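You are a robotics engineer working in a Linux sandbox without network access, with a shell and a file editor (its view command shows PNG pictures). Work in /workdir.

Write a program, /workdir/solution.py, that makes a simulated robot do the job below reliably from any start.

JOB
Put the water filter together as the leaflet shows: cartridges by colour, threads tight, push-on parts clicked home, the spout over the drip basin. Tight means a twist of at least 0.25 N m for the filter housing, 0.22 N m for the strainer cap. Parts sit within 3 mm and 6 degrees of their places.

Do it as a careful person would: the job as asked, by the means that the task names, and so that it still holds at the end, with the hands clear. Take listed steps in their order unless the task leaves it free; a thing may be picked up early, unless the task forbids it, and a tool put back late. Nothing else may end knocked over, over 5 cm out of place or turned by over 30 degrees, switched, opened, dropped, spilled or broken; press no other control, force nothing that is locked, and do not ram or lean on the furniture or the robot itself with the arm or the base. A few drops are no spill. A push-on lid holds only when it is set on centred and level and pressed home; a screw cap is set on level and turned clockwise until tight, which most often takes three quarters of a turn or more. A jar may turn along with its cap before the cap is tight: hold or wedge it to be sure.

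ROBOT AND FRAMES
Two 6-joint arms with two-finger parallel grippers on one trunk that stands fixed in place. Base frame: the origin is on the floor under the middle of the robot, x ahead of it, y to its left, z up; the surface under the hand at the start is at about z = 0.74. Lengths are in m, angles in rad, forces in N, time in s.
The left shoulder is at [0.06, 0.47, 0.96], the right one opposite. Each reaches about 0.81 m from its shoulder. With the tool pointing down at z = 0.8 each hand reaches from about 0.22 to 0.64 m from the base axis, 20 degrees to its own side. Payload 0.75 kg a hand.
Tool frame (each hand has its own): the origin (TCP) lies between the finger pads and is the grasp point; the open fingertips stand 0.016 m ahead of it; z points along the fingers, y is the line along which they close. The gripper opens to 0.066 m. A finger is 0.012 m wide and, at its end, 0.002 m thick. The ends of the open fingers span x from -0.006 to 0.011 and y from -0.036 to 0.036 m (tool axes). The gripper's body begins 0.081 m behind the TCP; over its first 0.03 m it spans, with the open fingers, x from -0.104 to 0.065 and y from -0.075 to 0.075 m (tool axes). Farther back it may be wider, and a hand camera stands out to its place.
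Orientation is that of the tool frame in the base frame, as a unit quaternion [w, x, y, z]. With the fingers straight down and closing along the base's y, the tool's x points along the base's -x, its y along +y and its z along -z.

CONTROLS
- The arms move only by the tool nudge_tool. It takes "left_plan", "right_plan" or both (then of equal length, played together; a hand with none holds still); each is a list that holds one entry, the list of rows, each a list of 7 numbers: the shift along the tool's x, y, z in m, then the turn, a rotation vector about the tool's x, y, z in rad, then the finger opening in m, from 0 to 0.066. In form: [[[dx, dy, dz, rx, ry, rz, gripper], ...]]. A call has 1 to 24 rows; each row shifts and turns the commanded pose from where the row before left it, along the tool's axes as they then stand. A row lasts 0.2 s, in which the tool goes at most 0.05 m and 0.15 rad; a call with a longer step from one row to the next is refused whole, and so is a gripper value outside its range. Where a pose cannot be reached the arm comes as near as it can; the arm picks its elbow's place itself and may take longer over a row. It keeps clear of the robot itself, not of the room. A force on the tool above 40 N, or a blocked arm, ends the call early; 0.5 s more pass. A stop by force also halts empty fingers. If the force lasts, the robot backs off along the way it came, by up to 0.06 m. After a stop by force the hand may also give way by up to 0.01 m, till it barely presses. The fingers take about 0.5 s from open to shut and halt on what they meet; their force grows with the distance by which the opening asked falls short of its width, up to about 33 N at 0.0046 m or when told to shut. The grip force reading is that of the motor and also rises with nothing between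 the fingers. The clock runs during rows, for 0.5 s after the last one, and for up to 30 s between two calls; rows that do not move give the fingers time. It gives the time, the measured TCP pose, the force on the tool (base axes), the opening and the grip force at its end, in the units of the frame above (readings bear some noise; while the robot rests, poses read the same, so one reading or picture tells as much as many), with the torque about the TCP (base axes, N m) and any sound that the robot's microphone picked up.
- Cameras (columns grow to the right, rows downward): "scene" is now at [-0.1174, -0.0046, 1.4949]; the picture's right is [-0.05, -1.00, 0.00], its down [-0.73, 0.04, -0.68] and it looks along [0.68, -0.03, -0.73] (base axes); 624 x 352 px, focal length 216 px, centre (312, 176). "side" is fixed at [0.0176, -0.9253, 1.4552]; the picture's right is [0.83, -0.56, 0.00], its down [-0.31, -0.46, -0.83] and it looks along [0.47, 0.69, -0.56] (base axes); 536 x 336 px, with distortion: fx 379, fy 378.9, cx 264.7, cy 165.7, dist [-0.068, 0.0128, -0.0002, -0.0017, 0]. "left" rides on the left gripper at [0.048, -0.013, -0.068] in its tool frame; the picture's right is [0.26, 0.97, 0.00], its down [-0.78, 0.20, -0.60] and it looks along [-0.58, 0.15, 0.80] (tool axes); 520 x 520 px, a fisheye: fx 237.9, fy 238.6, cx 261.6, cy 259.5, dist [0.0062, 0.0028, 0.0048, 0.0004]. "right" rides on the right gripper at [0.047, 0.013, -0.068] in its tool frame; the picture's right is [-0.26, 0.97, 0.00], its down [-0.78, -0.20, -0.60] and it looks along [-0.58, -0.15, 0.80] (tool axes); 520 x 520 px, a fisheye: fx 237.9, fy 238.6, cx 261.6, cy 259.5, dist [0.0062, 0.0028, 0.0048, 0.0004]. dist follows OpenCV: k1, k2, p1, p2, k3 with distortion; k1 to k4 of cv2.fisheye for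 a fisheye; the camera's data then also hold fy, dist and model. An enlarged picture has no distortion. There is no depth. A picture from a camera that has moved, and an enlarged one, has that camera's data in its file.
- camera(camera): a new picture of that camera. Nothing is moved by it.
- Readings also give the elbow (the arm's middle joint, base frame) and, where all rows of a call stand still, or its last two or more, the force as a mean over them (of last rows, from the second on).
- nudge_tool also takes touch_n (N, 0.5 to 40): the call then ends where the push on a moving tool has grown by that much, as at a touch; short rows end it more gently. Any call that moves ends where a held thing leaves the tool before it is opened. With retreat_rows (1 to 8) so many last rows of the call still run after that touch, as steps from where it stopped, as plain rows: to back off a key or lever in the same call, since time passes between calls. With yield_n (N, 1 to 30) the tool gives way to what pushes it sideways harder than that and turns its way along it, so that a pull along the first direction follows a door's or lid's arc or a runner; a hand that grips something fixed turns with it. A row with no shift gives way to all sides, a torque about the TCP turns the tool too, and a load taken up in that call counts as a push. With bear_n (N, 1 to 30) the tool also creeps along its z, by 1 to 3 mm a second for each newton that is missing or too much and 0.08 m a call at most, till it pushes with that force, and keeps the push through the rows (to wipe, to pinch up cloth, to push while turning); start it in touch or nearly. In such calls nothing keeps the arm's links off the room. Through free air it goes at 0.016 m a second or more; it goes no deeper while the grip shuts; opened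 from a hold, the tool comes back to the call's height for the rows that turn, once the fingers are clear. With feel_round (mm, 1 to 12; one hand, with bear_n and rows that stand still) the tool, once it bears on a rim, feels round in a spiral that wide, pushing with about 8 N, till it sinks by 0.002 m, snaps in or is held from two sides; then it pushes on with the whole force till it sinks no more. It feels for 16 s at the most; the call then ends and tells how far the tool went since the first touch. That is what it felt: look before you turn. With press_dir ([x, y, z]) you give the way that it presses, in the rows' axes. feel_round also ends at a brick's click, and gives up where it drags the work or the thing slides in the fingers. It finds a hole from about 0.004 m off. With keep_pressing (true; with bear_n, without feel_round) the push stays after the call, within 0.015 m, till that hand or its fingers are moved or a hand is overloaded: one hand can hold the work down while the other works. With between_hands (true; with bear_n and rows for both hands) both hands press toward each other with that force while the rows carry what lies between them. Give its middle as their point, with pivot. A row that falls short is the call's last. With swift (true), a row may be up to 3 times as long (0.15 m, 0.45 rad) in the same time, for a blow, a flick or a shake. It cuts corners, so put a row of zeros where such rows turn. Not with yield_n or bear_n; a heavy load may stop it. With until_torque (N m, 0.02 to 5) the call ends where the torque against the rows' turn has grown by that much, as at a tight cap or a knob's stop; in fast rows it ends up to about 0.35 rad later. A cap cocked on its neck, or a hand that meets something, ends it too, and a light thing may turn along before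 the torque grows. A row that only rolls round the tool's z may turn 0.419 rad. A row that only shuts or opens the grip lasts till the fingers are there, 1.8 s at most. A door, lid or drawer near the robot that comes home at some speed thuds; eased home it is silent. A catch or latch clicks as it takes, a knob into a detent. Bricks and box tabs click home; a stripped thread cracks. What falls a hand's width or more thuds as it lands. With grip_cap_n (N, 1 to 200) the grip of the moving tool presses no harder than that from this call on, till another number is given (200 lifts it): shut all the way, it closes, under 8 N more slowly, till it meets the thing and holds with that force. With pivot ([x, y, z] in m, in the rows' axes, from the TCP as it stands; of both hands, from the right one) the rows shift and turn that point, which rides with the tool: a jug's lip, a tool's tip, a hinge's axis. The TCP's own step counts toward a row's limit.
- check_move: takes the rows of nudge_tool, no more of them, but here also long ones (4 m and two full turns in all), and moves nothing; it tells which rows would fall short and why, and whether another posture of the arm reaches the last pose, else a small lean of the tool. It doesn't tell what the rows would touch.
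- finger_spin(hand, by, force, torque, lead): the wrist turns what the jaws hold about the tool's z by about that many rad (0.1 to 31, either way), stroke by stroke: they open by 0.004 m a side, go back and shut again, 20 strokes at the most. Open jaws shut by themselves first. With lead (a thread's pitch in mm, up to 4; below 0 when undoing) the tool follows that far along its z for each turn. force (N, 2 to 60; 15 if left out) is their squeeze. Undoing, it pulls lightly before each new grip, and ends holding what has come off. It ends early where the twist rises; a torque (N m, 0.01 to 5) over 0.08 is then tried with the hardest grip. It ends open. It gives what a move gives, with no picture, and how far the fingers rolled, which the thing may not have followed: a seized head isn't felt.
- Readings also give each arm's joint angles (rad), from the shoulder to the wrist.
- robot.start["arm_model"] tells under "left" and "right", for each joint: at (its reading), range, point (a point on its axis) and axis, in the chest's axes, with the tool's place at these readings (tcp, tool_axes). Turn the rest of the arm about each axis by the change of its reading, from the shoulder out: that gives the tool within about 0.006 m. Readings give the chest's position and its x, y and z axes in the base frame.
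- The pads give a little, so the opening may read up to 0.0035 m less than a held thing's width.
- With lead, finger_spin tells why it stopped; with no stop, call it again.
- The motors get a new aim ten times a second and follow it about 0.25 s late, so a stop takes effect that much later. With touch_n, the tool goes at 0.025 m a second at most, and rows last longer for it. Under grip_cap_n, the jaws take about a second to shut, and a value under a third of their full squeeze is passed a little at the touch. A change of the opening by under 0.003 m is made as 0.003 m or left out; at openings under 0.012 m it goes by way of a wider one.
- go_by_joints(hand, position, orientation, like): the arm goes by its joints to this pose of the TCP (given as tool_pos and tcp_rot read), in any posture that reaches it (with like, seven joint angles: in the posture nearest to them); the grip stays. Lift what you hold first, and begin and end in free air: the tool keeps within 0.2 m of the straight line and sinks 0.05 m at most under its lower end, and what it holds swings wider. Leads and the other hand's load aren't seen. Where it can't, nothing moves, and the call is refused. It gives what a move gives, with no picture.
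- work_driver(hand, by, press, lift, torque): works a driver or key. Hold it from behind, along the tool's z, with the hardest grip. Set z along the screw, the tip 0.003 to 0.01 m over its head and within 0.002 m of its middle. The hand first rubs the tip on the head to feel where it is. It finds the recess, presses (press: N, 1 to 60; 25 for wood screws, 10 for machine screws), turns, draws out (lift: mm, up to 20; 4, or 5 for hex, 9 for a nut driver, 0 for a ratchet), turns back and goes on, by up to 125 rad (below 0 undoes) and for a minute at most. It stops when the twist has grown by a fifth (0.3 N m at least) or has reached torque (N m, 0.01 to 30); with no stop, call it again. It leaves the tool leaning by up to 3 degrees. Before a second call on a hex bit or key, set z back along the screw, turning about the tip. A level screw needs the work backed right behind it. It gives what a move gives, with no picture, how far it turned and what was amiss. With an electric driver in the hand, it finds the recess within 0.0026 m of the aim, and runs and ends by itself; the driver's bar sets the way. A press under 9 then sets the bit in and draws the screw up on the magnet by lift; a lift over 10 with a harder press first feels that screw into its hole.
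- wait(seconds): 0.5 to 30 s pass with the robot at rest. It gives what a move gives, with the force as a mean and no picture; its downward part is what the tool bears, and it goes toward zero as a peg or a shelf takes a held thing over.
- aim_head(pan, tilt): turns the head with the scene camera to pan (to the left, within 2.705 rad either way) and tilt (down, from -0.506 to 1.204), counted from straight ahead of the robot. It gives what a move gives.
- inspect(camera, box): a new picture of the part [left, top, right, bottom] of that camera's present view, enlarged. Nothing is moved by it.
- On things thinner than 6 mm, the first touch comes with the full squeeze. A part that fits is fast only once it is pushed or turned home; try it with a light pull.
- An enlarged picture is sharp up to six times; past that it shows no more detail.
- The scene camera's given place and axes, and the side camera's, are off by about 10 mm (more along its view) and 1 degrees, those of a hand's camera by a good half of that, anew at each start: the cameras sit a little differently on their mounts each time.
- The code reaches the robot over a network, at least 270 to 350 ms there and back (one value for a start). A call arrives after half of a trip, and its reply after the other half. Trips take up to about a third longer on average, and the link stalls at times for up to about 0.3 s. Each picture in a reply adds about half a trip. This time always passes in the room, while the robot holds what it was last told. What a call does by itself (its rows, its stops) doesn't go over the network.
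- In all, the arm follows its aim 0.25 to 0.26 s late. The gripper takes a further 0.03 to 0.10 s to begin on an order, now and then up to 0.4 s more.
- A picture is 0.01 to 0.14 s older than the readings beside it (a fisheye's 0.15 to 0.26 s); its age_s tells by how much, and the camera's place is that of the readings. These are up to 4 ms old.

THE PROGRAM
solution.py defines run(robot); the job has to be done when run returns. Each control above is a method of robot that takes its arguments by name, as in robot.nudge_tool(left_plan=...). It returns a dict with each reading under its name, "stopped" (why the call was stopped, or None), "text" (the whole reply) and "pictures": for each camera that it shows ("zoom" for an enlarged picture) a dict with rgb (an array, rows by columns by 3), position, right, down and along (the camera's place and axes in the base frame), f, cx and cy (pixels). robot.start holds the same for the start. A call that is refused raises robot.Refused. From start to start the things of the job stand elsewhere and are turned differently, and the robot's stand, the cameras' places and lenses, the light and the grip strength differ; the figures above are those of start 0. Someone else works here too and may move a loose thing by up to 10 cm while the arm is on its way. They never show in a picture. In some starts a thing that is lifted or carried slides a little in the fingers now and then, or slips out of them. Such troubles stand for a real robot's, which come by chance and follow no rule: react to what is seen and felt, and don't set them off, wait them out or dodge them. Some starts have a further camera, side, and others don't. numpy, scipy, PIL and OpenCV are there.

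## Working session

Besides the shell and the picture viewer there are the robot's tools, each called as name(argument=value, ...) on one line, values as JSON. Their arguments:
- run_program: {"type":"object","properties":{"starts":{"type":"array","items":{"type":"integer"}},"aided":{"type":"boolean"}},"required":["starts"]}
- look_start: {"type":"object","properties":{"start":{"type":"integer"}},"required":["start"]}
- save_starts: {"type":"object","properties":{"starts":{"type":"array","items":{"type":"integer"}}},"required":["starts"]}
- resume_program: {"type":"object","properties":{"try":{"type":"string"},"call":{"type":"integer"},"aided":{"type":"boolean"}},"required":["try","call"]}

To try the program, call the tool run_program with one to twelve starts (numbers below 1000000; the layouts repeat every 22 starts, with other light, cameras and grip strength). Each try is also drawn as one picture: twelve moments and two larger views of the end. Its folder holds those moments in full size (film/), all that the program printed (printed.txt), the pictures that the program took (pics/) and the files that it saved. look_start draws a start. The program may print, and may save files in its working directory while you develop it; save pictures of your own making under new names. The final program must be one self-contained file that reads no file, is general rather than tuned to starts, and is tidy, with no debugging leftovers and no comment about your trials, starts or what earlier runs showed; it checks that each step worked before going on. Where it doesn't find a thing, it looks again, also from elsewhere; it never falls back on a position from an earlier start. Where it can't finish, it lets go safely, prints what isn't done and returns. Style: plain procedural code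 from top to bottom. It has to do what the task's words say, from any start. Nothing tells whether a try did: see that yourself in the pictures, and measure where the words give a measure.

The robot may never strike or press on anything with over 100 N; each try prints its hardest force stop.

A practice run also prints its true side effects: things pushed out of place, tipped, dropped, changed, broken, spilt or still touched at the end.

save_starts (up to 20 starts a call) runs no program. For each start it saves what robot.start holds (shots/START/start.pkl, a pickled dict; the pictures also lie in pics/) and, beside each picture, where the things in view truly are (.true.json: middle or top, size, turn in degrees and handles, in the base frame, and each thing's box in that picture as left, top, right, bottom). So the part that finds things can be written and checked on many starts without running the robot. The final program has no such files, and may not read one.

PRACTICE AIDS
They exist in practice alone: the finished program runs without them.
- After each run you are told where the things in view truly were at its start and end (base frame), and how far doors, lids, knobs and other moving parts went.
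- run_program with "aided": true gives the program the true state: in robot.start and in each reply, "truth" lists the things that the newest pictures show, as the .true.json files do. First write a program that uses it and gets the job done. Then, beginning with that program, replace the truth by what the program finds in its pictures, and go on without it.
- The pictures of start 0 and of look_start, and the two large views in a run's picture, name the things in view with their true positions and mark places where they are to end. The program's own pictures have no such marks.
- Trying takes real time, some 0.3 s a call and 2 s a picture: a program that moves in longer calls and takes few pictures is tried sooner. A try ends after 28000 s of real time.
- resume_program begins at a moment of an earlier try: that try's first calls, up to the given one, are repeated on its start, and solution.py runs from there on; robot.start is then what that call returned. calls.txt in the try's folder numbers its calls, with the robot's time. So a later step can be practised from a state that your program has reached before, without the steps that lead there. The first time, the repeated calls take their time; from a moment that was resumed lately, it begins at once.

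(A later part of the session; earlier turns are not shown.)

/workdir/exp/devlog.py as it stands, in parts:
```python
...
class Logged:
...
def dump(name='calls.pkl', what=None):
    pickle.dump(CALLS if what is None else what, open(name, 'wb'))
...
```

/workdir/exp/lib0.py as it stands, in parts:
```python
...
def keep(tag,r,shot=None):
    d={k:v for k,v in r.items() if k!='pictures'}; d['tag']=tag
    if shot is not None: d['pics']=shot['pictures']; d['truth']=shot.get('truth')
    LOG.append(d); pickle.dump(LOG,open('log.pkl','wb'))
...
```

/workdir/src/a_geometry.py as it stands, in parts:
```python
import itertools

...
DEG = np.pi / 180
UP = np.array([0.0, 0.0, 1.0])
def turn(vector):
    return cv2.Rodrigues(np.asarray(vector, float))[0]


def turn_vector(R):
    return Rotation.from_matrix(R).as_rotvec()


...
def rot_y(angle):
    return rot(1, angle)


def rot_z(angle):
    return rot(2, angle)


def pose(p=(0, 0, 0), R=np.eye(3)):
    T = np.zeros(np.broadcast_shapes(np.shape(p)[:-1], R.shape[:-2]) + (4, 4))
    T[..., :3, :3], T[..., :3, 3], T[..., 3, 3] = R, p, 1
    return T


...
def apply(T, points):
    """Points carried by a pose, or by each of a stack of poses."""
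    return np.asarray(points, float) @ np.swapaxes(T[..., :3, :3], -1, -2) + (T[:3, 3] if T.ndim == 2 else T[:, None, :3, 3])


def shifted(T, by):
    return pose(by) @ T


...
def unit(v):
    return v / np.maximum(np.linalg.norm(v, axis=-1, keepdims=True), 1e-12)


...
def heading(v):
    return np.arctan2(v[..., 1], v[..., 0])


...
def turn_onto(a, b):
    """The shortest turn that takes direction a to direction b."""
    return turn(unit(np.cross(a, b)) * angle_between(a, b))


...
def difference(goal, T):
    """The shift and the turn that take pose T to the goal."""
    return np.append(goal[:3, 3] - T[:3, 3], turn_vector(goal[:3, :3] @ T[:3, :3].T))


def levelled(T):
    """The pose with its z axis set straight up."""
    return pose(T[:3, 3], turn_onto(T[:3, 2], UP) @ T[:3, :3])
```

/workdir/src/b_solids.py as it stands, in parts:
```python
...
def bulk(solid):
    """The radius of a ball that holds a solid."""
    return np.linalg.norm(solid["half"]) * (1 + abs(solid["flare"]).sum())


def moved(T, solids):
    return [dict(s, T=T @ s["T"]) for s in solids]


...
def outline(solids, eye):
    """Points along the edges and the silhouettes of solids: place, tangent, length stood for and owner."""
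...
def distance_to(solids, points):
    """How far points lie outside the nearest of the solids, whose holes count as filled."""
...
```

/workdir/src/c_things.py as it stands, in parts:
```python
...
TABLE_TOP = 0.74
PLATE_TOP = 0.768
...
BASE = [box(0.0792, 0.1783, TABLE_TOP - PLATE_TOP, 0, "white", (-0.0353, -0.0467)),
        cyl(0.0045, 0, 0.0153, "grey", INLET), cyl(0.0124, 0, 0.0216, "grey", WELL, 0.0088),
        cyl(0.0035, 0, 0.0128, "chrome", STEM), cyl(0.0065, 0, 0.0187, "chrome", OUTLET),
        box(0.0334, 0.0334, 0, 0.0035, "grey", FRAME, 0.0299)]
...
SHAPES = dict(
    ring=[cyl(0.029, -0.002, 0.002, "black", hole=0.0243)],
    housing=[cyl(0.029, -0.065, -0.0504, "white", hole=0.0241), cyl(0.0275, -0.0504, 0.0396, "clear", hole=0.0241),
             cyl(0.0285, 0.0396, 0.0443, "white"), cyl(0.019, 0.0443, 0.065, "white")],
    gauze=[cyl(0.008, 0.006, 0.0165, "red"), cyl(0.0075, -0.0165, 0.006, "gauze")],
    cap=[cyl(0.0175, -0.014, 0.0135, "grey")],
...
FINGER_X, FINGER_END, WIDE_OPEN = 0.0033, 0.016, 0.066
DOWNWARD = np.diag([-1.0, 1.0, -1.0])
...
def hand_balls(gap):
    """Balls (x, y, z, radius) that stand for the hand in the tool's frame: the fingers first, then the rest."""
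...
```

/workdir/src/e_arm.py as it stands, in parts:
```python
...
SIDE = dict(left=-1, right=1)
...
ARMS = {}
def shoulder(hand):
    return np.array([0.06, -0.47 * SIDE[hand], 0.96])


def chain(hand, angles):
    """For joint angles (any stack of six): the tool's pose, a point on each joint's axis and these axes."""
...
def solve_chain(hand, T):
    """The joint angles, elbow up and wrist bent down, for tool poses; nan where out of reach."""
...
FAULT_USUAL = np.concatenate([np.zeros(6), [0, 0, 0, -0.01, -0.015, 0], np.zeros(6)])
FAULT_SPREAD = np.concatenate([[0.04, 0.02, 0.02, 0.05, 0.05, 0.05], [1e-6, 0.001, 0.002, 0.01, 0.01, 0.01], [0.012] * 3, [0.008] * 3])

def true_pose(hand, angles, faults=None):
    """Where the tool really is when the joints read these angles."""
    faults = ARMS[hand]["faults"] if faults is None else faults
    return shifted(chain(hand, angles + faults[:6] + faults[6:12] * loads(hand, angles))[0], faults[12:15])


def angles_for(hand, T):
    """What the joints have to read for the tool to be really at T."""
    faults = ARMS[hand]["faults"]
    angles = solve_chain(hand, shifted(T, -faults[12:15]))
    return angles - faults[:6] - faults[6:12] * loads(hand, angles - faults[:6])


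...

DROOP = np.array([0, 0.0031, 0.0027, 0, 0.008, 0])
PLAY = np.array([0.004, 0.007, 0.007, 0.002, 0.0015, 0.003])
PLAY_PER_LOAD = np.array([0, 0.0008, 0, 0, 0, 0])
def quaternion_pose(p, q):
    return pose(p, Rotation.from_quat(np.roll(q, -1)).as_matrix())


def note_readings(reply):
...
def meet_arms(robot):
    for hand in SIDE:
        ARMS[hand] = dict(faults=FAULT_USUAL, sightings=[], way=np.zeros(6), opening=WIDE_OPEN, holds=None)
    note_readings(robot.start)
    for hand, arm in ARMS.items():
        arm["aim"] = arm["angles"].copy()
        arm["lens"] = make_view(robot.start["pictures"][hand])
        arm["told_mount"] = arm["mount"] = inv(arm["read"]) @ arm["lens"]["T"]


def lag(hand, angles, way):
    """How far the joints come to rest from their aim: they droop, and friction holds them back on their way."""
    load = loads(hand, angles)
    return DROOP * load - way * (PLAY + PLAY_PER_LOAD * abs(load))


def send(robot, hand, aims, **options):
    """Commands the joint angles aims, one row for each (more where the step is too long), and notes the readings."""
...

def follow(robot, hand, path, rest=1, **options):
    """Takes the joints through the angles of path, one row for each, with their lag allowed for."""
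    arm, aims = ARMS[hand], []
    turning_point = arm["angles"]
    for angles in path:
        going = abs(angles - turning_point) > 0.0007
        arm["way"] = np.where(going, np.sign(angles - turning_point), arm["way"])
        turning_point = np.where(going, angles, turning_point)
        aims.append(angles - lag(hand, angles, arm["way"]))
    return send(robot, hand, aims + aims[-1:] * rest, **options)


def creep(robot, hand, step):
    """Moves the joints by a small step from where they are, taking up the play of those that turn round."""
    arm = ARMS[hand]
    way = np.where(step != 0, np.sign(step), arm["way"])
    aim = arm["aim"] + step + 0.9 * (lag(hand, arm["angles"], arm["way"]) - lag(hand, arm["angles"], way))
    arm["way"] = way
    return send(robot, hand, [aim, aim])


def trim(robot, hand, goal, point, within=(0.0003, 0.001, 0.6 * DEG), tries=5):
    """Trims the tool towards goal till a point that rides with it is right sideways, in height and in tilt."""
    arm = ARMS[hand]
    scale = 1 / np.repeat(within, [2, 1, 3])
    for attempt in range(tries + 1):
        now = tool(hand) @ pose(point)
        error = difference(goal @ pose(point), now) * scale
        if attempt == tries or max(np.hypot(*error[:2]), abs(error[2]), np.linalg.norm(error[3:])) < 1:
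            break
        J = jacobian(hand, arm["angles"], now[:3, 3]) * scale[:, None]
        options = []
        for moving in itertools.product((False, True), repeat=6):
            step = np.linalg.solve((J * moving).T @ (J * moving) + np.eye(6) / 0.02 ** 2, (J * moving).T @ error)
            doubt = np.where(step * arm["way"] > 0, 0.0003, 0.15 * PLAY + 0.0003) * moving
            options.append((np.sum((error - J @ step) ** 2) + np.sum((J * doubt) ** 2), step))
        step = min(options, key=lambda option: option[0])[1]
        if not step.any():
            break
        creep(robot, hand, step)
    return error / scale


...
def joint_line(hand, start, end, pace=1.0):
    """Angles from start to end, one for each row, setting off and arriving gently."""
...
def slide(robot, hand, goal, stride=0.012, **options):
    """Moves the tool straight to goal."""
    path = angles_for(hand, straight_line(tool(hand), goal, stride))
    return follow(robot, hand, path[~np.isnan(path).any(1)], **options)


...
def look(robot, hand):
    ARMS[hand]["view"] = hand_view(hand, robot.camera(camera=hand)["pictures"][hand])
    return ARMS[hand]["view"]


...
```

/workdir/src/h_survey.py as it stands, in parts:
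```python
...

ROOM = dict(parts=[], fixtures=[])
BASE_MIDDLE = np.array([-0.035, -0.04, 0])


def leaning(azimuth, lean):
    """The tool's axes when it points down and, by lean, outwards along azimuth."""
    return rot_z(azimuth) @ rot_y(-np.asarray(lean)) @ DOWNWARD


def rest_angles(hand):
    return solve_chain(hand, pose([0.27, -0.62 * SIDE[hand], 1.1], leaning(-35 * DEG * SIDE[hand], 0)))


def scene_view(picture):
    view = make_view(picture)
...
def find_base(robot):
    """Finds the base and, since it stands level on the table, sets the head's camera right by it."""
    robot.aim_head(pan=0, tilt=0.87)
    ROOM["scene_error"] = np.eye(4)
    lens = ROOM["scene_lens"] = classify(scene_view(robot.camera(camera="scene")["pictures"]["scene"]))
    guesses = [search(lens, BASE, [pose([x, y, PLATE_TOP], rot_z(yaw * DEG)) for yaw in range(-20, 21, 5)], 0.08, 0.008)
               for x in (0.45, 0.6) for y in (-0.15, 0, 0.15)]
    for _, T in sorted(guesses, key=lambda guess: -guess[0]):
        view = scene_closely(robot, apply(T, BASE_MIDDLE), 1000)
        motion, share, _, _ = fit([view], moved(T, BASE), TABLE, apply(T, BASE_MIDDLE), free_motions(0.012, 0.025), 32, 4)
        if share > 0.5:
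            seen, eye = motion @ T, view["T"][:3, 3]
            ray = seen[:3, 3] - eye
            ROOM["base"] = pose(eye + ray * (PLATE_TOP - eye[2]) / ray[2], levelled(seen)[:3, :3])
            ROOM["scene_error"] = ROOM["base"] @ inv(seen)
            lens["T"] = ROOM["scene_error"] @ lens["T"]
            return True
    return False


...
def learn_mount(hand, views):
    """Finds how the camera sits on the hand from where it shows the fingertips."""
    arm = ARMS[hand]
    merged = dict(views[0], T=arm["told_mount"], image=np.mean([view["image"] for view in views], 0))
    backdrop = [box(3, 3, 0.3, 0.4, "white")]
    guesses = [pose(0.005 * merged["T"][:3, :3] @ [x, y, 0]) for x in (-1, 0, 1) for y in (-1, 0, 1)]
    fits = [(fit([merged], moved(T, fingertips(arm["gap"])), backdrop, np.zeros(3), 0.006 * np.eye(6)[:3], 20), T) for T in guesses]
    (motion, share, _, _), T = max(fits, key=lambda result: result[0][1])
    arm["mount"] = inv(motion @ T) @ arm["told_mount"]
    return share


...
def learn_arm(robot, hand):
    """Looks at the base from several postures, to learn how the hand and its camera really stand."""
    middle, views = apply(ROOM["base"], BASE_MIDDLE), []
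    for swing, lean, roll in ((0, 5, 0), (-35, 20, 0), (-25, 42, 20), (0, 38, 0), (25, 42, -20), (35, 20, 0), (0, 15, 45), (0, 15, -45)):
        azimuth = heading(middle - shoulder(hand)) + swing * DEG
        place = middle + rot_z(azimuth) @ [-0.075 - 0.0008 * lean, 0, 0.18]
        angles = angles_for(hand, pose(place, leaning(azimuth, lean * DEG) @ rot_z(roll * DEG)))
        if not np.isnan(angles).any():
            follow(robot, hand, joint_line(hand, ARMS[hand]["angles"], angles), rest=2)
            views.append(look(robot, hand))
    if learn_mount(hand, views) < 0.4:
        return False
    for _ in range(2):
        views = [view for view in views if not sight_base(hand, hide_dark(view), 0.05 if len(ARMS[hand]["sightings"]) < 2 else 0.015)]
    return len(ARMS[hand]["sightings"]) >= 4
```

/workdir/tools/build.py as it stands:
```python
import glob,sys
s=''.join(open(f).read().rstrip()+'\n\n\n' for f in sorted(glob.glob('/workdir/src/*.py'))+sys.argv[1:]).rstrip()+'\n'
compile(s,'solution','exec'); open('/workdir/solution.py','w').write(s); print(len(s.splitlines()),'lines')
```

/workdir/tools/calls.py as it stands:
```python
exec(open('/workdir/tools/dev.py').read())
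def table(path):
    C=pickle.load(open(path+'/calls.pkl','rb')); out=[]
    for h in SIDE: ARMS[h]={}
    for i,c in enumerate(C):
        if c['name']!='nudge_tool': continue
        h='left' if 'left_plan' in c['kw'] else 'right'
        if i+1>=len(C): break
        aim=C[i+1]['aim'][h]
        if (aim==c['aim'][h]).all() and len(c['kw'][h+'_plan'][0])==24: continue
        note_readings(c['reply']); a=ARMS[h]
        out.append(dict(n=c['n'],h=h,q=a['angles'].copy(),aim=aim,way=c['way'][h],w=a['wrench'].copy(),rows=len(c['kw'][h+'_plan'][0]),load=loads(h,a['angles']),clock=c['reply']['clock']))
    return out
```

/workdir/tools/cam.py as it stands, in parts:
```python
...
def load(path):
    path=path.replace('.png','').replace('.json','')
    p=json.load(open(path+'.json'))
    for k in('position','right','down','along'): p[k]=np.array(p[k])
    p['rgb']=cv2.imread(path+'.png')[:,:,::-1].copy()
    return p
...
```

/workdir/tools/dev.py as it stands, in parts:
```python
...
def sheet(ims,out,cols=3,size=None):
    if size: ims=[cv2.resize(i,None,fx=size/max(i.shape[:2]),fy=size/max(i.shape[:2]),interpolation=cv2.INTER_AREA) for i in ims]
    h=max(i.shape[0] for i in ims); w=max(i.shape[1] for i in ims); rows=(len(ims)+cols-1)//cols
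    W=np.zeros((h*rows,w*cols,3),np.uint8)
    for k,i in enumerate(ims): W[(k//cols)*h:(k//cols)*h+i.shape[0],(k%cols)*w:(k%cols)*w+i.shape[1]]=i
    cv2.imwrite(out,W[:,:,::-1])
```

```bash
cd /workdir; cat > /tmp/a.py <<'E'
exec(open('/workdir/tools/calls.py').read())
C=pickle.load(open('runs/010_start50/calls.pkl','rb'))
def told(r,h): return np.array(r[h+"_joint angles"])[[0,1,3,4,5,6]]*([1]*6 if h=='right' else [-1,1,1,-1,1,-1])
D=[];print(C[31]['reply']['text'])
for c in C[12:70]:
    r=c['reply']
    if c['name']!='nudge_tool': continue
    T=quaternion_pose(r['left_tool_pos'],r['left_tcp_rot']); D.append(difference(T,chain('left',told(r,'left'))[0]))
    if 29<=c['n']<=40: print(c['n'],np.round(told(r,'left')*1e3).astype(int),r['left_tool_pos'],r['left_tcp_rot'],np.round(D[-1]*1e3,1),'| idle',np.round(told(r,'right')*1e3).astype(int),r['right_tool_pos'],r['right_tcp_rot'],np.round(np.array(r['left_elbow'])-chain('left',told(r,'left'))[1][2],4))
print(np.mean(D,0)*1e3,np.std(D,0)*1e3)
E
python3 /tmp/a.py
```

```text
clock: 62.4
left_tool_pos: [0.5588, 0.0299, 0.8297]
left_tcp_rot: [0.258, 0.379, 0.886, -0.071]
left_ft_force: [-5.6, 4.9, 1.1]
left_torque: [0.0, 0.03, 0.02]
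left_finger_gap: 0.066
left_grasp_force: 0.0
left_joint angles: [0.733, 0.934, 0.0, 0.942, -0.047, 0.728, -0.049]
left_elbow: [0.2661, 0.2851, 1.0909]
right_tool_pos: [0.267, -0.6192, 1.0967]
right_tcp_rot: [0.004, 0.302, 0.953, 0.014]
right_ft_force: [1.4, -0.9, -0.1]
right_torque: [-0.02, 0.05, -0.04]
right_finger_gap: 0.066
right_grasp_force: 0.1
right_joint angles: [-0.648, -0.333, 0.0, 1.794, 0.03, 1.686, -0.033]
right_elbow: [0.0261, -0.445, 1.2632]
left joints allow a turn about the tool's z of: [2.967, -2.967]
chest position: [-0.0001, -0.0, 0.96]
chest axes: [[1.0, 0.0, 0.0], [0.0, 1.0, 0.0], [0.0, 0.0, 1.0]]
head pan, tilt: [-0.002, 0.869]
29 [-735  860  890   44  808   51] [0.5627, 0.0248, 0.8903] [0.277, 0.375, 0.881, -0.078] [ 0.3  0.4 -0.2 -0.1  1.2  1.7] | idle [-648 -333 1792   30 1686  -31] [0.267, -0.6192, 1.0967] [0.003, 0.301, 0.953, 0.015] [ 0.0006  0.0005 -0.0007]
30 [-733  913  935   38  709   63] [0.5632, 0.0236, 0.8479] [0.278, 0.381, 0.878, -0.08] [ 0.  -0.   0.2 -1.  -1.3 -1.4] | idle [-648 -333 1792   30 1686  -33] [0.267, -0.6192, 1.0967] [0.003, 0.301, 0.953, 0.015] [-0.0003  0.0002 -0.0002]
31 [-733  930  939   49  716   59] [0.5613, 0.0272, 0.8341] [0.267, 0.383, 0.882, -0.072] [ 0.2 -0.3  0.1 -1.8 -1.2  0.2] | idle [-648 -333 1792   30 1686  -33] [0.267, -0.6192, 1.0967] [0.004, 0.302, 0.953, 0.014] [-0.0001 -0.0001  0.0003]
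32 [-733  934  942   47  728   49] [0.5588, 0.0299, 0.8297] [0.258, 0.379, 0.886, -0.071] [ 0.3  0.3  0.8 -2.  -1.9 -0.1] | idle [-648 -333 1794   30 1686  -33] [0.267, -0.6192, 1.0967] [0.004, 0.302, 0.953, 0.014] [0.0005 0.0002 0.0004]
33 [-733  925  948   47  705   49] [0.5612, 0.0273, 0.8355] [0.269, 0.378, 0.883, -0.074] [ 0.2  0.1  0.6  1.  -1.4  0.5] | idle [-648 -335 1794   30 1686  -33] [0.267, -0.6192, 1.0967] [0.004, 0.302, 0.953, 0.014] [0.0004 0.0003 0.    ]
34 [-733  923  949   45  705   61] [0.5609, 0.0271, 0.8356] [0.269, 0.382, 0.881, -0.074] [ 0.1  0.1 -0.3 -0.1  0.4  1.5] | idle [-648 -335 1794   30 1686  -33] [0.267, -0.6192, 1.0967] [0.004, 0.302, 0.953, 0.014] [ 0.0006  0.0001 -0.0005]
35 [-733  923  958   45  695   58] [0.5605, 0.0276, 0.8336] [0.27, 0.381, 0.881, -0.075] [ 0.2  0.3  0.2 -1.1 -0.8  0.7] | idle [-648 -335 1794   30 1686  -33] [0.267, -0.6192, 1.0968] [0.004, 0.302, 0.953, 0.014] [0.0004 0.0002 0.0006]
36 [-730  923  956   38  712   66] [0.5594, 0.0304, 0.8321] [0.262, 0.382, 0.883, -0.073] [ 0.1  0.6 -0.3  0.9 -0.1  1.4] | idle [-648 -335 1794   30 1686  -33] [0.2669, -0.6192, 1.0968] [0.004, 0.302, 0.953, 0.014] [-0.      0.0005  0.0004]
37 [-730  923  956   47  707   59] [0.561, 0.0304, 0.8335] [0.266, 0.381, 0.883, -0.072] [ 0.3  0.3  0.6 -1.1 -0.7  1.2] | idle [-648 -335 1794   30 1686  -33] [0.2669, -0.6192, 1.0968] [0.004, 0.302, 0.953, 0.014] [-0.      0.0005  0.0004]
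38 [-730  922  956   42  707   61] [0.5611, 0.0299, 0.834] [0.266, 0.38, 0.883, -0.073] [ 0.8  0.4  0.4 -0.  -1.6  2.6] | idle [-648 -335 1794   30 1686  -33] [0.2669, -0.6192, 1.0968] [0.004, 0.302, 0.953, 0.014] [0.0001 0.0004 0.0001]
39 [-730  922  949   40  710   61] [0.5617, 0.0293, 0.8359] [0.267, 0.379, 0.883, -0.075] [ 0.5  0.8 -0.1 -0.8  0.1  2.8] | idle [-648 -335 1794   30 1686  -33] [0.2669, -0.6192, 1.0968] [0.004, 0.302, 0.953, 0.014] [0.0001 0.0004 0.0001]
40 [-730  922  949   38  709   61] [0.5619, 0.0288, 0.8364] [0.268, 0.379, 0.883, -0.075] [ 0.8  0.6  0.3  0.6 -2.2  2.4] | idle [-648 -335 1794   30 1686  -33] [0.2669, -0.6192, 1.0968] [0.004, 0.302, 0.953, 0.014] [0.0001 0.0004 0.0001]
[ 0.1448  0.104   0.1325 -0.8066 -0.5441  0.8898] [0.3112 0.3985 0.4231 1.0993 1.206  1.1029]
```

```bash
cd /workdir; cat > exp/e2.py <<'E'
def run(robot):
    robot = Logged(robot)
    meet_arms(robot); h = 'left'; arm = ARMS[h]
    follow(robot, 'right', joint_line('right', ARMS['right']['angles'], rest_angles('right')))
    p = np.array([0.56, 0.03, 0.93]); T = pose(p, leaning(heading(p - shoulder(h)), 35 * DEG))
    q = solve_chain(h, T)
    send(robot, h, joint_line(h, arm['angles'], q)); out = []
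    def show(tag):
        out.append('%s %s %s' % (tag, np.round((arm['angles'] - q) * 1e3).astype(int), np.round((arm['angles'] - arm['aim']) * 1e3).astype(int)))
    show('rows')
    for k in range(3): send(robot, h, [arm['aim']] * 2); show('zero')
    note_readings(robot.wait(seconds=3)); show('wait')
    r = robot.go_by_joints(hand=h, position=p.tolist(), orientation=np.roll(Rotation.from_matrix(T[:3, :3]).as_quat(), 1).tolist()); note_readings(r); show('joints')
    for k in range(2): send(robot, h, [arm['aim']] * 2); show('zero')
    for j, step, n in ((1, 0.006, 8), (2, 0.004, 8), (4, 0.002, 6), (0, 0.002, 6)):
        for sign in (1, -1):
            for k in range(n):
                send(robot, h, [arm['aim'] + sign * step * np.eye(6)[j]] * 2); show('j%d %+d' % (j, sign))
    open('out.txt', 'w').write('\n'.join(out)); dump()
E
python3 tools/build.py exp/devlog.py exp/e2.py
```

```text
900 lines
```

run_program(starts=[50])

```text
start 50: the program ran to its end; ended at 90 s after 65 calls; force stops 0; side effects: none; picture: runs/011_start50/film.png
truly, at the start (base frame, m): seal ring middle [0.473, -0.275, 0.759], turned -91.0 degrees; sediment cartridge middle [0.549, 0.289, 0.784], turned 108.0 degrees; seal ring middle [0.471, -0.353, 0.759], turned -91.0 degrees; carbon cartridge middle [0.532, 0.364, 0.784], turned -103.0 degrees; seal ring middle [0.47, -0.431, 0.759], turned -91.0 degrees; membrane cartridge middle [0.629, 0.214, 0.784], turned 50.0 degrees; gauze strainer middle [0.606, 0.365, 0.756], turned 164.0 degrees; drip basin middle [0.57, -0.332, 0.75], turned 144.0 degrees; drip grid middle [0.294, -0.163, 0.75], turned -165.0 degrees; filter housing middle [0.42, 0.311, 0.769], turned -92.0 degrees; filter housing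 middle [0.785, 0.453, 0.769], turned 114.0 degrees; filter housing middle [0.528, 0.509, 0.769], turned -114.0 degrees; strainer cap middle [0.39, 0.05, 0.754], turned 36.0 degrees; inlet elbow middle [0.646, 0.308, 0.75], turned -107.0 degrees; tap knob middle [0.305, -0.301, 0.751], turned 117.0 degrees; swan-neck spout middle [0.677, -0.288, 0.835], turned -2.0 degrees
truly, at the end (base frame, m): seal ring middle [0.473, -0.275, 0.759], turned -91.0 degrees; sediment cartridge middle [0.549, 0.289, 0.784], turned 108.0 degrees; seal ring middle [0.471, -0.353, 0.759], turned -91.0 degrees; carbon cartridge middle [0.532, 0.364, 0.784], turned -103.0 degrees; seal ring middle [0.47, -0.431, 0.759], turned -91.0 degrees; membrane cartridge middle [0.629, 0.214, 0.784], turned 50.0 degrees; gauze strainer middle [0.606, 0.365, 0.756], turned 164.0 degrees; drip basin middle [0.57, -0.332, 0.75], turned 144.0 degrees; drip grid middle [0.294, -0.163, 0.75], turned -165.0 degrees; filter housing middle [0.42, 0.311, 0.769], turned -92.0 degrees; filter housing middle [0.785, 0.453, 0.769], turned 114.0 degrees; filter housing middle [0.528, 0.509, 0.769], turned -114.0 degrees; strainer cap middle [0.39, 0.05, 0.754], turned 36.0 degrees; inlet elbow middle [0.646, 0.308, 0.75], turned -107.0 degrees; tap knob middle [0.305, -0.301, 0.751], turned 117.0 degrees; swan-neck spout middle [0.677, -0.288, 0.835], turned -2.0 degrees
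```

```bash
cd /workdir; cat runs/011_start50/out.txt | sed 's/  */ /g' | paste - - 
```

```text
rows [-5 -1 5 -3 13 -5] [-5 -1 5 -3 13 -5]	zero [-4 1 -1 -3 16 -4] [-4 1 -1 -3 16 -4]
zero [-5 1 0 -1 14 -7] [-5 1 0 -1 14 -7]	zero [-5 2 -2 -2 15 -7] [-5 2 -2 -2 15 -7]
wait [-4 2 -3 -1 13 -6] [-4 2 -3 -1 13 -6]	joints [-4 14 -3 3 8 -5] [-4 14 -3 3 8 -5]
zero [-3 13 1 -2 4 1] [-3 13 1 -2 4 1]	zero [-3 14 1 2 5 -1] [-3 14 1 2 5 -1]
j1 +1 [-3 20 1 3 8 -3] [-3 14 1 3 8 -3]	j1 +1 [-4 20 5 4 1 -4] [-4 8 5 4 1 -4]
j1 +1 [-3 27 6 2 2 0] [-3 9 6 2 2 0]	j1 +1 [-2 33 6 0 2 3] [-2 9 6 0 2 3]
j1 +1 [-2 37 10 0 0 2] [-2 7 10 0 0 2]	j1 +1 [-2 50 6 0 5 3] [-2 14 6 0 5 3]
j1 +1 [-2 51 10 3 -5 0] [-2 9 10 3 -5 0]	j1 +1 [-3 56 10 6 -5 -3] [-3 8 10 6 -5 -3]
j1 -1 [-2 57 8 1 3 2] [-2 15 8 1 3 2]	j1 -1 [-2 60 4 -5 6 4] [-2 24 4 -5 6 4]
j1 -1 [-1 59 8 -7 6 8] [-1 29 8 -7 6 8]	j1 -1 [-2 57 9 0 6 2] [-2 33 9 0 6 2]
j1 -1 [-2 57 8 0 3 0] [-2 39 8 0 3 0]	j1 -1 [-2 54 4 -1 8 3] [-2 42 4 -1 8 3]
j1 -1 [-1 45 9 -2 -2 3] [-1 39 9 -2 -2 3]	j1 -1 [-1 42 10 -3 6 5] [-1 42 10 -3 6 5]
j2 +1 [-1 44 5 -3 10 5] [-1 44 1 -3 10 5]	j2 +1 [-1 38 16 -2 -2 3] [-1 38 8 -2 -2 3]
j2 +1 [-1 36 21 -1 4 4] [-1 36 9 -1 4 4]	j2 +1 [ 0 35 21 -3 2 6] [ 0 35 5 -3 2 6]
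j2 +1 [-1 35 29 -2 5 4] [-1 35 9 -2 5 4]	j2 +1 [-1 34 30 -1 3 4] [-1 34 6 -1 3 4]
j2 +1 [-1 33 33 -3 3 5] [-1 33 5 -3 3 5]	j2 +1 [ 0 34 33 -3 2 5] [ 0 34 1 -3 2 5]
j2 -1 [-1 33 35 -2 6 3] [-1 33 7 -2 6 3]	j2 -1 [-1 33 34 -2 8 3] [-1 33 10 -2 8 3]
j2 -1 [ 0 34 25 -2 14 5] [ 0 34 5 -2 14 5]	j2 -1 [-1 33 24 -2 -2 4] [-1 33 8 -2 -2 4]
j2 -1 [-1 33 24 -2 -1 4] [-1 33 12 -2 -1 4]	j2 -1 [ 0 34 16 -2 11 5] [ 0 34 8 -2 11 5]
j2 -1 [-1 32 19 -4 5 4] [-1 32 15 -4 5 4]	j2 -1 [-1 33 11 5 9 2] [-1 33 11 5 9 2]
j4 +1 [-1 32 12 5 7 2] [-1 32 12 5 5 2]	j4 +1 [-1 30 15 5 2 3] [-1 30 15 5 -2 3]
j4 +1 [ 0 31 13 2 5 0] [ 0 31 13 2 -1 0]	j4 +1 [ 0 30 14 3 4 -2] [ 0 30 14 3 -4 -2]
j4 +1 [-1 31 11 4 15 -2] [-1 31 11 4 5 -2]	j4 +1 [-1 30 13 5 13 -3] [-1 30 13 5 1 -3]
j4 -1 [-1 31 10 5 15 -3] [-1 31 10 5 5 -3]	j4 -1 [-1 29 13 3 11 -1] [-1 29 13 3 3 -1]
j4 -1 [-1 29 14 3 4 0] [-1 29 14 3 -2 0]	j4 -1 [-1 28 15 3 4 0] [-1 28 15 3 0 0]
j4 -1 [-1 29 10 4 11 -1] [-1 29 10 4 9 -1]	j4 -1 [-1 30 8 4 13 -2] [-1 30 8 4 13 -2]
j0 +1 [-1 29 8 3 11 0] [-3 29 8 3 11 0]	j0 +1 [-2 29 3 7 15 -3] [-6 29 3 7 15 -3]
j0 +1 [-1 29 4 3 14 0] [-7 29 4 3 14 0]	j0 +1 [ 1 30 2 2 12 -1] [-7 30 2 2 12 -1]
j0 +1 [ 3 29 2 2 13 -2] [-7 29 2 2 13 -2]	j0 +1 [ 8 29 1 -4 13 3] [-4 29 1 -4 13 3]
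j0 -1 [ 8 28 3 -3 10 3] [-2 28 3 -3 10 3]	j0 -1 [ 8 28 2 -3 11 3] [ 0 28 2 -3 11 3]
j0 -1 [ 8 29 0 -3 12 3] [ 2 29 0 -3 12 3]	j0 -1 [ 8 30 -1 0 13 -1] [ 4 30 -1 0 13 -1]
j0 -1 [ 7 29 0 1 11 1] [ 5 29 0 1 11 1]	j0 -1 [ 5 30 -3 -3 16 4] [ 5 30 -3 -3 16 4]
```

```bash
cd /workdir; cat > /tmp/a.py <<'E'
exec(open('/workdir/tools/calls.py').read())
C=pickle.load(open('runs/011_start50/calls.pkl','rb')); prev=None; out=[]
for i,c in enumerate(C[1:-1],1):
    r=c['reply']; T=quaternion_pose(r['left_tool_pos'],r['left_tcp_rot']); A=chain('left',C[i+1]['aim']['left'])[0]
    d=difference(T,A); Rw=rot_z(heading(T[:3,3]-shoulder('left')))
    out.append('%s %s F%s'%(np.round(d[:3]@Rw*1e3,1),np.round(d[3:]@Rw*1e3).astype(int),np.round(np.array(r.get('left_mean force',r['left_ft_force']))@Rw).astype(int)))
for a,b in zip(out[::2],out[1::2]): print(a,'|',b)
E
python3 /tmp/a.py | sed 's/  */ /g'
```

```text
[-3. -3.5 -2.8] [-6 17 0] F[-15 0 -2] | [-2.5 -3.3 -2.3] [-6 17 0] F[-15 0 -1]
[-2.3 -3.3 -2.2] [-6 15 2] F[-14 0 -1] | [-2. -3.3 -2.1] [-6 15 2] F[-13 0 0]
[-1.6 -2.9 -1.8] [-5 12 1] F[-11 0 0] | [-1.1 -2.5 -8.9] [ 0 19 0] F[-1 0 1]
[-1.3 -2. -9.5] [-1 18 -4] F[0 0 2] | [-1.4 -1.9 -9.9] [ 1 19 -2] F[0 0 2]
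[ -2. -1.8 -10.3] [ 1 22 -1] F[-2 1 1] | [-1.5 -1.9 -7.8] [ 2 14 -1] F[ 3 -1 3]
[-1.9 -1.6 -8.4] [ 2 16 -3] F[0 0 3] | [-2.1 -1.3 -8.6] [ 2 17 -4] F[1 0 3]
[-2.6 -1.4 -9.1] [ 1 18 -4] F[-1 -1 4] | [ -3. -1.5 -12.3] [ 1 25 -4] F[-8 0 2]
[-1.8 -1.2 -9.2] [ 3 13 -3] F[ 3 -1 3] | [-2.1 -1.3 -9.3] [ 4 14 -2] F[-1 0 3]
[ -3.3 -0.8 -13.9] [ 2 26 -3] F[-1 -1 0] | [ -3.5 -2. -18.3] [-3 35 -5] F[ 4 -1 1]
[ -4.5 -2. -22.7] [-3 43 -7] F[-4 -1 -1] | [ -4.9 -1.4 -26.2] [ 1 48 -4] F[ 9 0 -1]
[ -4.4 -1.4 -29.3] [ 0 49 -2] F[12 -1 -2] | [ -4.6 -1.4 -30.7] [ 1 55 -4] F[ 9 -1 -3]
[ -3.4 -1.2 -29.5] [ 0 46 -4] F[15 0 -2] | [ -5.2 -1.2 -32.8] [ 0 59 -5] F[ 1 -1 -3]
[ -3.8 -1.3 -30.3] [ 0 54 -5] F[14 1 -2] | [ -3.1 -1.1 -28.1] [ 0 44 -4] F[18 0 -2]
[ -4.3 -0.9 -27.9] [ 1 49 -4] F[ 5 0 -3] | [ -3.2 -0.8 -25.7] [ 0 43 -5] F[15 0 -1]
[ -4.7 -0.9 -27.6] [ 0 49 -4] F[-1 -1 -3] | [ -3.7 -0.8 -25.6] [ 1 44 -4] F[10 0 0]
[ -3.4 -0.8 -24.2] [ 0 41 -4] F[ 6 0 -1] | [ -2.5 -0.5 -23. ] [ 0 37 -4] F[14 -1 0]
[ -4.4 -0.7 -25.1] [ 0 46 -3] F[-1 0 -2] | [ -5.2 -0.6 -26.5] [ 0 50 -3] F[-1 0 -2]
[ -5.4 -0.5 -26.1] [ 0 54 -4] F[-7 0 -3] | [ -3.2 -0.7 -25.3] [ 0 40 -3] F[13 0 0]
[ -4. -0.7 -26.8] [ 0 44 -3] F[ 8 -1 -2] | [ -5.2 -0.4 -26.8] [ 1 53 -4] F[-7 0 -3]
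[ -5.4 -1.2 -27.5] [-2 51 -4] F[-5 -1 -2] | [ -5.4 -0.1 -27.8] [ 6 54 -4] F[-5 0 -4]
[ -4.9 -0.1 -26.8] [ 7 50 -4] F[ 0 0 -1] | [ -4.2 -0.1 -26. ] [ 6 43 -4] F[ 4 0 -2]
[ -3.8 0.2 -25.7] [ 2 43 -1] F[ 6 1 -2] | [ -3.6 0.2 -25.3] [ 2 41 1] F[9 0 0]
[ -4.7 0. -25.8] [ 3 48 0] F[-5 -1 -4] | [ -4.2 0. -25.2] [ 4 44 0] F[-3 0 -2]
[ -4.3 -0. -25.1] [ 4 46 0] F[-2 0 -2] | [ -4.5 -0.1 -25. ] [ 3 45 -1] F[-3 0 -1]
[ -3.8 0. -24.4] [ 3 40 -1] F[12 0 1] | [ -4.2 -0. -24.6] [ 3 42 -1] F[11 0 0]
[ -5. -0. -24.8] [ 4 49 0] F[-8 0 -3] | [ -5.1 -0.1 -24.6] [ 4 51 0] F[-7 0 -2]
[ -4.8 -1.5 -24.1] [ 2 49 -3] F[-8 0 -2] | [ -4.4 -2.8 -22.5] [ 5 48 -4] F[-10 0 -2]
[ -4.2 -4.2 -22.2] [ 3 46 -7] F[-6 1 -2] | [ -3.6 -4.2 -21.8] [ 1 44 -6] F[-2 0 -1]
[ -3.7 -4.6 -21.5] [ 0 44 -6] F[-4 -1 -1] | [ -3.5 -3.3 -21.2] [-2 43 -6] F[-4 -1 -2]
[ -3.4 -2. -21. ] [-1 41 -4] F[3 0 0] | [ -3.4 -0.6 -20.8] [-1 41 -2] F[-5 -1 -1]
[ -3.2 0.9 -20.8] [-1 41 0] F[-6 0 -2] | [ -3.1 2.4 -20.6] [ 0 42 4] F[-6 1 -1]
```

```bash
cd /workdir
python3 - <<'E'
s=open('/workdir/src/e_arm.py').read()
s=s.replace('[0.012] * 3, [0.008] * 3])','[0.02] * 3, [0.008] * 3])')
s=s.replace('DROOP = np.array([0, 0.0031, 0.0027, 0, 0.008, 0])\nPLAY = np.array([0.004, 0.007, 0.007, 0.002, 0.0015, 0.003])','DROOP = np.array([0, 0.0027, 0.0023, 0, 0.008, 0])\nPLAY = np.array([0.0045, 0.0065, 0.005, 0.001, 0.001, 0.002])')
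s=s.replace('way=np.zeros(6), opening','way=np.zeros(6), bias=np.zeros(6), opening')
a=s.index('def follow('); b=s.index('def creep(')
s=s[:a]+'''def follow(robot, hand, path, rest=1, free=True, **options):
    """Takes the joints through the angles of path, one row for each, with their lag allowed for.

    A move that ends in free air tells how much the lag differs from what was expected.
    """
    arm, aims = ARMS[hand], []
    turning_point = arm["angles"]
    for angles in path:
        going = abs(angles - turning_point) > 0.002
        arm["way"] = np.where(going, np.sign(angles - turning_point), arm["way"])
        turning_point = np.where(going, angles, turning_point)
        aims.append(angles - lag(hand, angles, arm["way"]) - arm["bias"])
    reply = send(robot, hand, aims + aims[-1:] * rest, **options)
    if free and not reply["stopped"]:
        arm["bias"] = np.clip(arm["bias"] + 0.6 * (arm["angles"] - path[-1]), -0.03, 0.03)
    return reply


def settle_aim(robot, hand, angles):
    """Goes to these angles by the joints, after which the commanded pose is known exactly."""
    T = chain(hand, angles)[0]
    told = np.insert(angles, 2, 0) * [SIDE[hand], 1, 1, 1, SIDE[hand], 1, SIDE[hand]]
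    note_readings(robot.go_by_joints(hand=hand, position=T[:3, 3].tolist(), like=told.tolist(),
                                     orientation=np.roll(Rotation.from_matrix(T[:3, :3]).as_quat(), 1).tolist()))
    ARMS[hand].update(aim=angles, way=np.zeros(6), bias=np.zeros(6))


'''+s[b:]
s=s.replace('within=(0.0003, 0.001, 0.6 * DEG), tries=5','within=(0.0004, 0.002, 1.0 * DEG), tries=3')
s=s.replace('''    return follow(robot, hand, path[~np.isnan(path).any(1)], **options)''','''    path = path[~np.isnan(path).any(1)]
    return follow(robot, hand, path if len(path) else [ARMS[hand]["angles"]], **options)''')
open('/workdir/src/e_arm.py','w').write(s)
s=open('/workdir/src/h_survey.py').read()
s=s.replace('''            ray = seen[:3, 3] - eye
            ROOM["base"] = pose(eye + ray * (PLATE_TOP - eye[2]) / ray[2], levelled(seen)[:3, :3])''','''            ray = turn_onto(seen[:3, 2], UP) @ (seen[:3, 3] - eye)
            ROOM["base"] = pose(eye + ray * (PLATE_TOP - eye[2]) / ray[2], levelled(seen)[:3, :3])''')
s=s.replace('''        place = middle + rot_z(azimuth) @ [-0.075 - 0.0008 * lean, 0, 0.18]
        angles = angles_for(hand, pose(place, leaning(azimuth, lean * DEG) @ rot_z(roll * DEG)))
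        if not np.isnan(angles).any():
            follow(robot, hand, joint_line(hand, ARMS[hand]["angles"], angles), rest=2)
            views.append(look(robot, hand))''','''        place = middle + rot_z(azimuth) @ [-0.075 - 0.0008 * lean, 0, 0.18]
        angles = within_reach(hand, pose(place, leaning(azimuth, lean * DEG) @ rot_z(roll * DEG)))
        follow(robot, hand, joint_line(hand, ARMS[hand]["angles"], angles), rest=2)
        views.append(look(robot, hand))''')
s=s.replace('''ROOM = dict(parts=[], fixtures=[])
''','')
s=s.replace('''def leaning(azimuth, lean):
    """The tool's axes when it points down and, by lean, outwards along azimuth."""
    return rot_z(azimuth) @ rot_y(-np.asarray(lean)) @ DOWNWARD


def rest_angles(hand):
    return solve_chain(hand, pose([0.27, -0.62 * SIDE[hand], 1.1], leaning(-35 * DEG * SIDE[hand], 0)))


''','')
s=s.replace('''    guesses = [pose(0.005 * merged["T"][:3, :3] @ [x, y, 0]) for x in (-1, 0, 1) for y in (-1, 0, 1)]''','''    guesses = [pose(0.005 * merged["T"][:3, :3] @ shift) for shift in itertools.product((-2, -1, 0, 1, 2), (-2, -1, 0, 1, 2), (-1, 1))]''')
open('/workdir/src/h_survey.py','w').write(s)
E
cat >> src/c_things.py <<'E'
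def grip_lines(kind):
    """Where a part can be gripped: middle, closing direction, width, how far along the fingers, and if fit for mounting."""
    x, y, z = np.eye(3)
    if kind == "ring":
        return [(0 * z, y, 0.058, 0.0135, True)]
    if kind == "housing":
        return [(0.0565 * z, y, 0.038, 0.008, True), (0.022 * z, y, 0.055, 0.003, False), (0 * z, y, 0.055, 0.003, False)]
    if kind == "gauze":
        return [(0.011 * z, y, 0.016, 0.0115, True)]
    if kind == "cap":
        return [(0.004 * z, y, 0.035, 0.007, True)]
    if kind == "knob":
        return [(0.003 * z, y, 0.032, 0.009, True)]
    if kind == "basin":
        return [(0.003 * z, y, 0.058, 0.011, True)]
    if kind == "grid":
        return [(0.004 * z, rot_z(a * DEG) @ y, 0.012, 0.011, True) for a in range(0, 90, 15)]
    if kind == "elbow":
        return [(0.009 * z + 0.0055 * x, x, 0.030, 0.011, True), (0 * z, z, 0.035, 0.011, False), (0.008 * z, y, 0.019, 0.011, True)]
    if kind == "spout":
        return [(h * z, rot_z(a * DEG) @ y, w, 0.005, True) for h, w in ((0.02, 0.021), (0.06, 0.0105), (0.09, 0.0105)) for a in range(0, 180, 10)]
    return [(0.031 * z, y, 0.036, 0.003, True), (0.01 * z, y, 0.035, 0.003, True)]


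def spins(kind):
    """The turns about its own axis that leave a part looking the same."""
    return np.arange(0, 360, dict(basin=90, grid=90, elbow=360, spout=360).get(kind, 10)) * DEG
E
cat > src/g_plan.py <<'E'
# ---------------------------------------------------------------- planning: postures, grips and ways

ROOM = dict(parts=[], fixtures=[])
BACK_OFF, LIFT = 0.055, 0.04


def leaning(azimuth, lean):
    """The tool's axes when it points down and, by lean, outwards along azimuth."""
    return rot_z(azimuth) @ rot_y(-lean) @ DOWNWARD


def rest_angles(hand):
    return solve_chain(hand, pose([0.27, -0.62 * SIDE[hand], 1.1], leaning(-35 * DEG * SIDE[hand], 0)))


def strain(angles):
    """How awkward postures are; infinite where the arm cannot take them."""
    _, raised, elbow, forearm, wrist, roll = np.moveaxis(angles, -1, 0)
    fine = (raised < 1.17) & (elbow > 0.5) & (elbow < 2.95) & (abs(forearm) < 2.7) & (wrist > 0.22) & (wrist < 2.1) & (abs(roll) < 2.93)
    cost = (np.maximum(1 - elbow, 0) / 0.35) ** 2 + (np.maximum(0.55 - wrist, 0) / 0.22) ** 2 + (forearm / 1.8) ** 2 + (roll / 2.8) ** 4
    return np.where(fine, cost, np.inf)


def within_reach(hand, T):
    """Angles for pose T, drawn in towards the shoulder and stood more upright as far as it takes."""
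    inward = unit((shoulder(hand) - T[:3, 3]) * [1, 1, 0])
    tried = [(shift + 0.12 * share, pose(T[:3, 3] + shift * inward, turn(share * turn_vector(turn_onto(T[:3, 2], -UP))) @ T[:3, :3]))
             for shift in np.arange(-0.06, 0.4, 0.01) for share in (0, 0.25, 0.5, 1)]
    angles = angles_for(hand, np.array([T for _, T in tried]))
    return angles[np.argmin(np.array([abs(change) for change, _ in tried]) + 0.01 * strain(angles))]


def shape_of(part):
    return moved(part["T"], SHAPES[part["kind"]])


def surroundings(*left_out):
    """The solids of everything on the table, but for some parts and what the hands hold."""
    held = [arm["holds"] for arm in ARMS.values()]
    parts = [part for part in ROOM["parts"] if part["T"] is not None and not any(part is other for other in [*left_out, *held])]
    return moved(ROOM["base"], BASE) + ROOM["fixtures"] + [solid for part in parts for solid in shape_of(part)]


def clearance(tools, balls, solids, floor=TABLE_TOP):
    """For each of a stack of poses, how far the balls that ride with it stay from the solids and the table."""
    points = apply(tools, balls[:, :3])
    flat = points.reshape(-1, 3)
    gap = flat[:, 2] - floor
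    for s in solids:
        near = np.flatnonzero(np.sum((flat - s["T"][:3, 3]) ** 2, 1) < (bulk(s) + 0.075) ** 2)
        gap[near] = np.minimum(gap[near], distance_to([s], flat[near]))
    return (gap.reshape(points.shape[:2]) - balls[:, 3]).min(1)


def part_balls(kind, T=np.eye(4)):
    """Points on a part's surface, as balls of no size."""
    points = outline(moved(T, SHAPES[kind]), np.array([1.0, 0.3, 0.2]))[0]
    _, first = np.unique(np.rint(points / 0.011), axis=0, return_index=True)
    return np.column_stack([points[first], np.zeros(len(first))])


def opening_for(width):
    return min(width + 0.018, WIDE_OPEN)


@functools.cache
def grips(kind):
    """All ways to grip a part: the tool's poses in the part's frame, the widths, and which are fit for mounting."""
    found = []
    for middle, closing, width, depth, for_mounting in grip_lines(kind):
        across = UP if abs(closing[2]) < 0.5 else np.eye(3)[0]
        for sign in (1, -1)[:1 + (len(spins(kind)) == 1)]:
            axes = np.stack([np.cross(sign * closing, -across), sign * closing, -across], 1)
            tools = pose(middle, axes @ rot_y(np.arange(-180, 180, 7.5) * DEG)) @ pose([-FINGER_X, 0, -depth])
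            balls = hand_balls(opening_for(width))
            room = np.min([clearance(tools @ pose([0, 0, -back]), balls, SHAPES[kind], -1) for back in (0, 0.015, 0.03)], 0)
            found += [(T, width, for_mounting) for T in tools[room > 0.003]]
    return [np.array(column) for column in zip(*found)]


def grip_costs(hand, kind, T, solids, wanted):
    """What each of the wanted grips costs with the part at T, at its best spin; and the tool's pose for it."""
    tools, widths, _ = grips(kind)
    tools = T @ pose(R=rot_z(spins(kind))) @ tools[:, None]
    cost = np.full(tools.shape[:2], np.inf)
    usable = wanted[:, None] & (tools[..., 2, 2] < -0.1) & (abs(tools[..., 2, 1]) < 0.3)
    cost[usable] = strain(angles_for(hand, tools[usable]))
    for width in np.unique(widths):
        some = np.isfinite(cost) & (widths == width)[:, None]
        if some.any():
            at, balls = tools[some], hand_balls(opening_for(width))
            away = [at @ pose([0, 0, -BACK_OFF]), shifted(at, LIFT * UP)]
            tips = clearance(at, balls[:8], solids)
            body = np.minimum(clearance(at, balls[8:], solids), clearance(away[0], balls, solids))
            body = np.minimum(body, clearance(at @ pose([0, 0, -BACK_OFF / 2]), balls, solids))
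            cost[some] += (0.3 * sum(strain(angles_for(hand, T)) for T in away) + (np.arccos(-at[:, 2, 2]) / (45 * DEG)) ** 3
                           + 20 * at[:, 2, 1] ** 2 + 2 * np.maximum(at[:, 2, 0], 0) ** 0.5
                           + np.where((tips > -0.0035) & (body > 0.003), (np.maximum(0.016 - body, 0) / 0.007) ** 2, np.inf))
    best = cost.argmin(1)
    return cost.min(1), tools[np.arange(len(best)), best]


def way_clearance(hand, path, solids):
    """How far the hand, what it holds and the forearm stay from everything along a path of angles."""
    arm = ARMS[hand]
    balls = hand_balls(max(arm["gap"], arm["opening"]))
    if arm["holds"] is not None:
        balls = np.vstack([balls, part_balls(arm["holds"]["kind"], arm["grip"])])
    joints = chain(hand, path)[1] + arm["faults"][12:15]
    forearm = pose(joints[:, 3], np.eye(3)), pose((joints[:, 3] + joints[:, 2]) / 2, np.eye(3))
    return np.min([clearance(true_pose(hand, path), balls, solids)]
                  + [clearance(T, np.array([[0, 0, 0, 0.045]]), solids) for T in forearm], 0)


def plan_way(hand, goal):
    """Joint angles to pass on the way to the angles goal: straight there if that is clear, else over the top."""
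    start, solids = ARMS[hand]["angles"], surroundings()
    ends = true_pose(hand, np.array([start, goal]))
    ways = [[start, goal]]
    for height in (0.86, 0.92, 0.98, 1.05, 1.12):
        for inward in (0, 0.1):
            over = [within_reach(hand, shifted(T, max(height - T[2, 3], 0) * UP + inward * unit((shoulder(hand) - T[:3, 3]) * [1, 1, 0])))
                    for T in ends]
            ways += [[start, over[0], goal], [start, over[1], goal], [start, *over, goal]]
    at_ends = np.minimum(way_clearance(hand, np.array([start, goal]), solids), 0.03)
    best = (-np.inf, None)
    for way in ways:
        path = np.vstack([np.linspace(a, b, int(abs(b - a).max() / 0.06) + 8) for a, b in zip(way, way[1:])])
        places = true_pose(hand, path)[:, :3, 3]
        wanted = np.min([np.minimum(end + 0.3 * np.linalg.norm(places - T[:3, 3], axis=1), 0.03) for end, T in zip(at_ends, ends)], 0)
        short = (way_clearance(hand, path, solids) - wanted).min()
        if short > -0.002:
            return way
        best = max(best, (short, way), key=lambda option: option[0])
    return best[1]


def travel(robot, hand, angles):
    """Takes the hand to these angles, clear of everything; the other arm makes way first."""
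    for other in ARMS:
        if other != hand and abs(ARMS[other]["angles"] - rest_angles(other)).max() > 0.1:
            park(robot, other)
    way = plan_way(hand, angles)
    pace = 1.0 if ARMS[hand]["holds"] is None else 0.8
    return follow(robot, hand, np.vstack([joint_line(hand, a, b, pace) for a, b in zip(way, way[1:]) if abs(b - a).max() > 1e-4]))


def park(robot, hand):
    way = plan_way(hand, rest_angles(hand))
    follow(robot, hand, np.vstack([joint_line(hand, a, b) for a, b in zip(way, way[1:])]), rest=0)
    settle_aim(robot, hand, rest_angles(hand))
E
sed -i 's/^import itertools/import functools\nimport itertools/' src/a_geometry.py
cat > tools/truthparts.py <<'E'
NAMES={'seal ring':'ring','sediment cartridge':'sediment','carbon cartridge':'carbon','membrane cartridge':'membrane','gauze strainer':'gauze','drip basin':'basin','drip grid':'grid','filter housing':'housing','strainer cap':'cap','inlet elbow':'elbow','tap knob':'knob','swan-neck spout':'spout'}
def truth_parts(things,shift=np.zeros(3)):
    out=[]
    for t in things:
        if t['name'] not in NAMES: continue
        k=NAMES[t['name']]; y=t['yaw']*DEG; R=rot_z(y)@rot_y(t['tilt']*DEG); p=np.array(t['centre'],float)
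        if k=='elbow' and t['tilt']>45: R=rot_z(y-np.pi/2)@rot_y(t['tilt']*DEG)@rot_z(-np.pi/2)
        if k=='elbow': p=p-R@[0.0048,0,0]
        if k=='spout': R=rot_z(y-np.pi/2); p=p-R@[0.040,0,0]; p[2]=0.753
        out.append(dict(kind=k,T=pose(p+shift,R),done=False))
    return out
E
cat > /tmp/a.py <<'E'
exec(open('/workdir/tools/dev.py').read())
L=pickle.load(open('runs/009_start0/log.pkl','rb'))
ims=[np.uint8(255*(L[i]['pics']['zoom']['rgb']/255.)**0.6)[::-1,::-1] for i in (6,7)]
K=pickle.load(open('runs/010_start47/keep.pkl','rb'))
ims.append(cv2.resize(np.uint8(255*(K['tiles'][2]['image']/255.)**0.6)[0:220,100:360],None,fx=2,fy=2))
sheet(ims,'view/a.png',3)
print(sorted(glob.glob('runs/003_start0/pics/*zoom*.png')))
E
python3 /tmp/a.py
```

```text
['runs/003_start0/pics/004_zoom.png', 'runs/003_start0/pics/005_zoom.png', 'runs/003_start0/pics/006_zoom.png', 'runs/003_start0/pics/007_zoom.png', 'runs/003_start0/pics/008_zoom.png', 'runs/003_start0/pics/009_zoom.png', 'runs/003_start0/pics/010_zoom.png', 'runs/003_start0/pics/011_zoom.png', 'runs/003_start0/pics/012_zoom.png']
```

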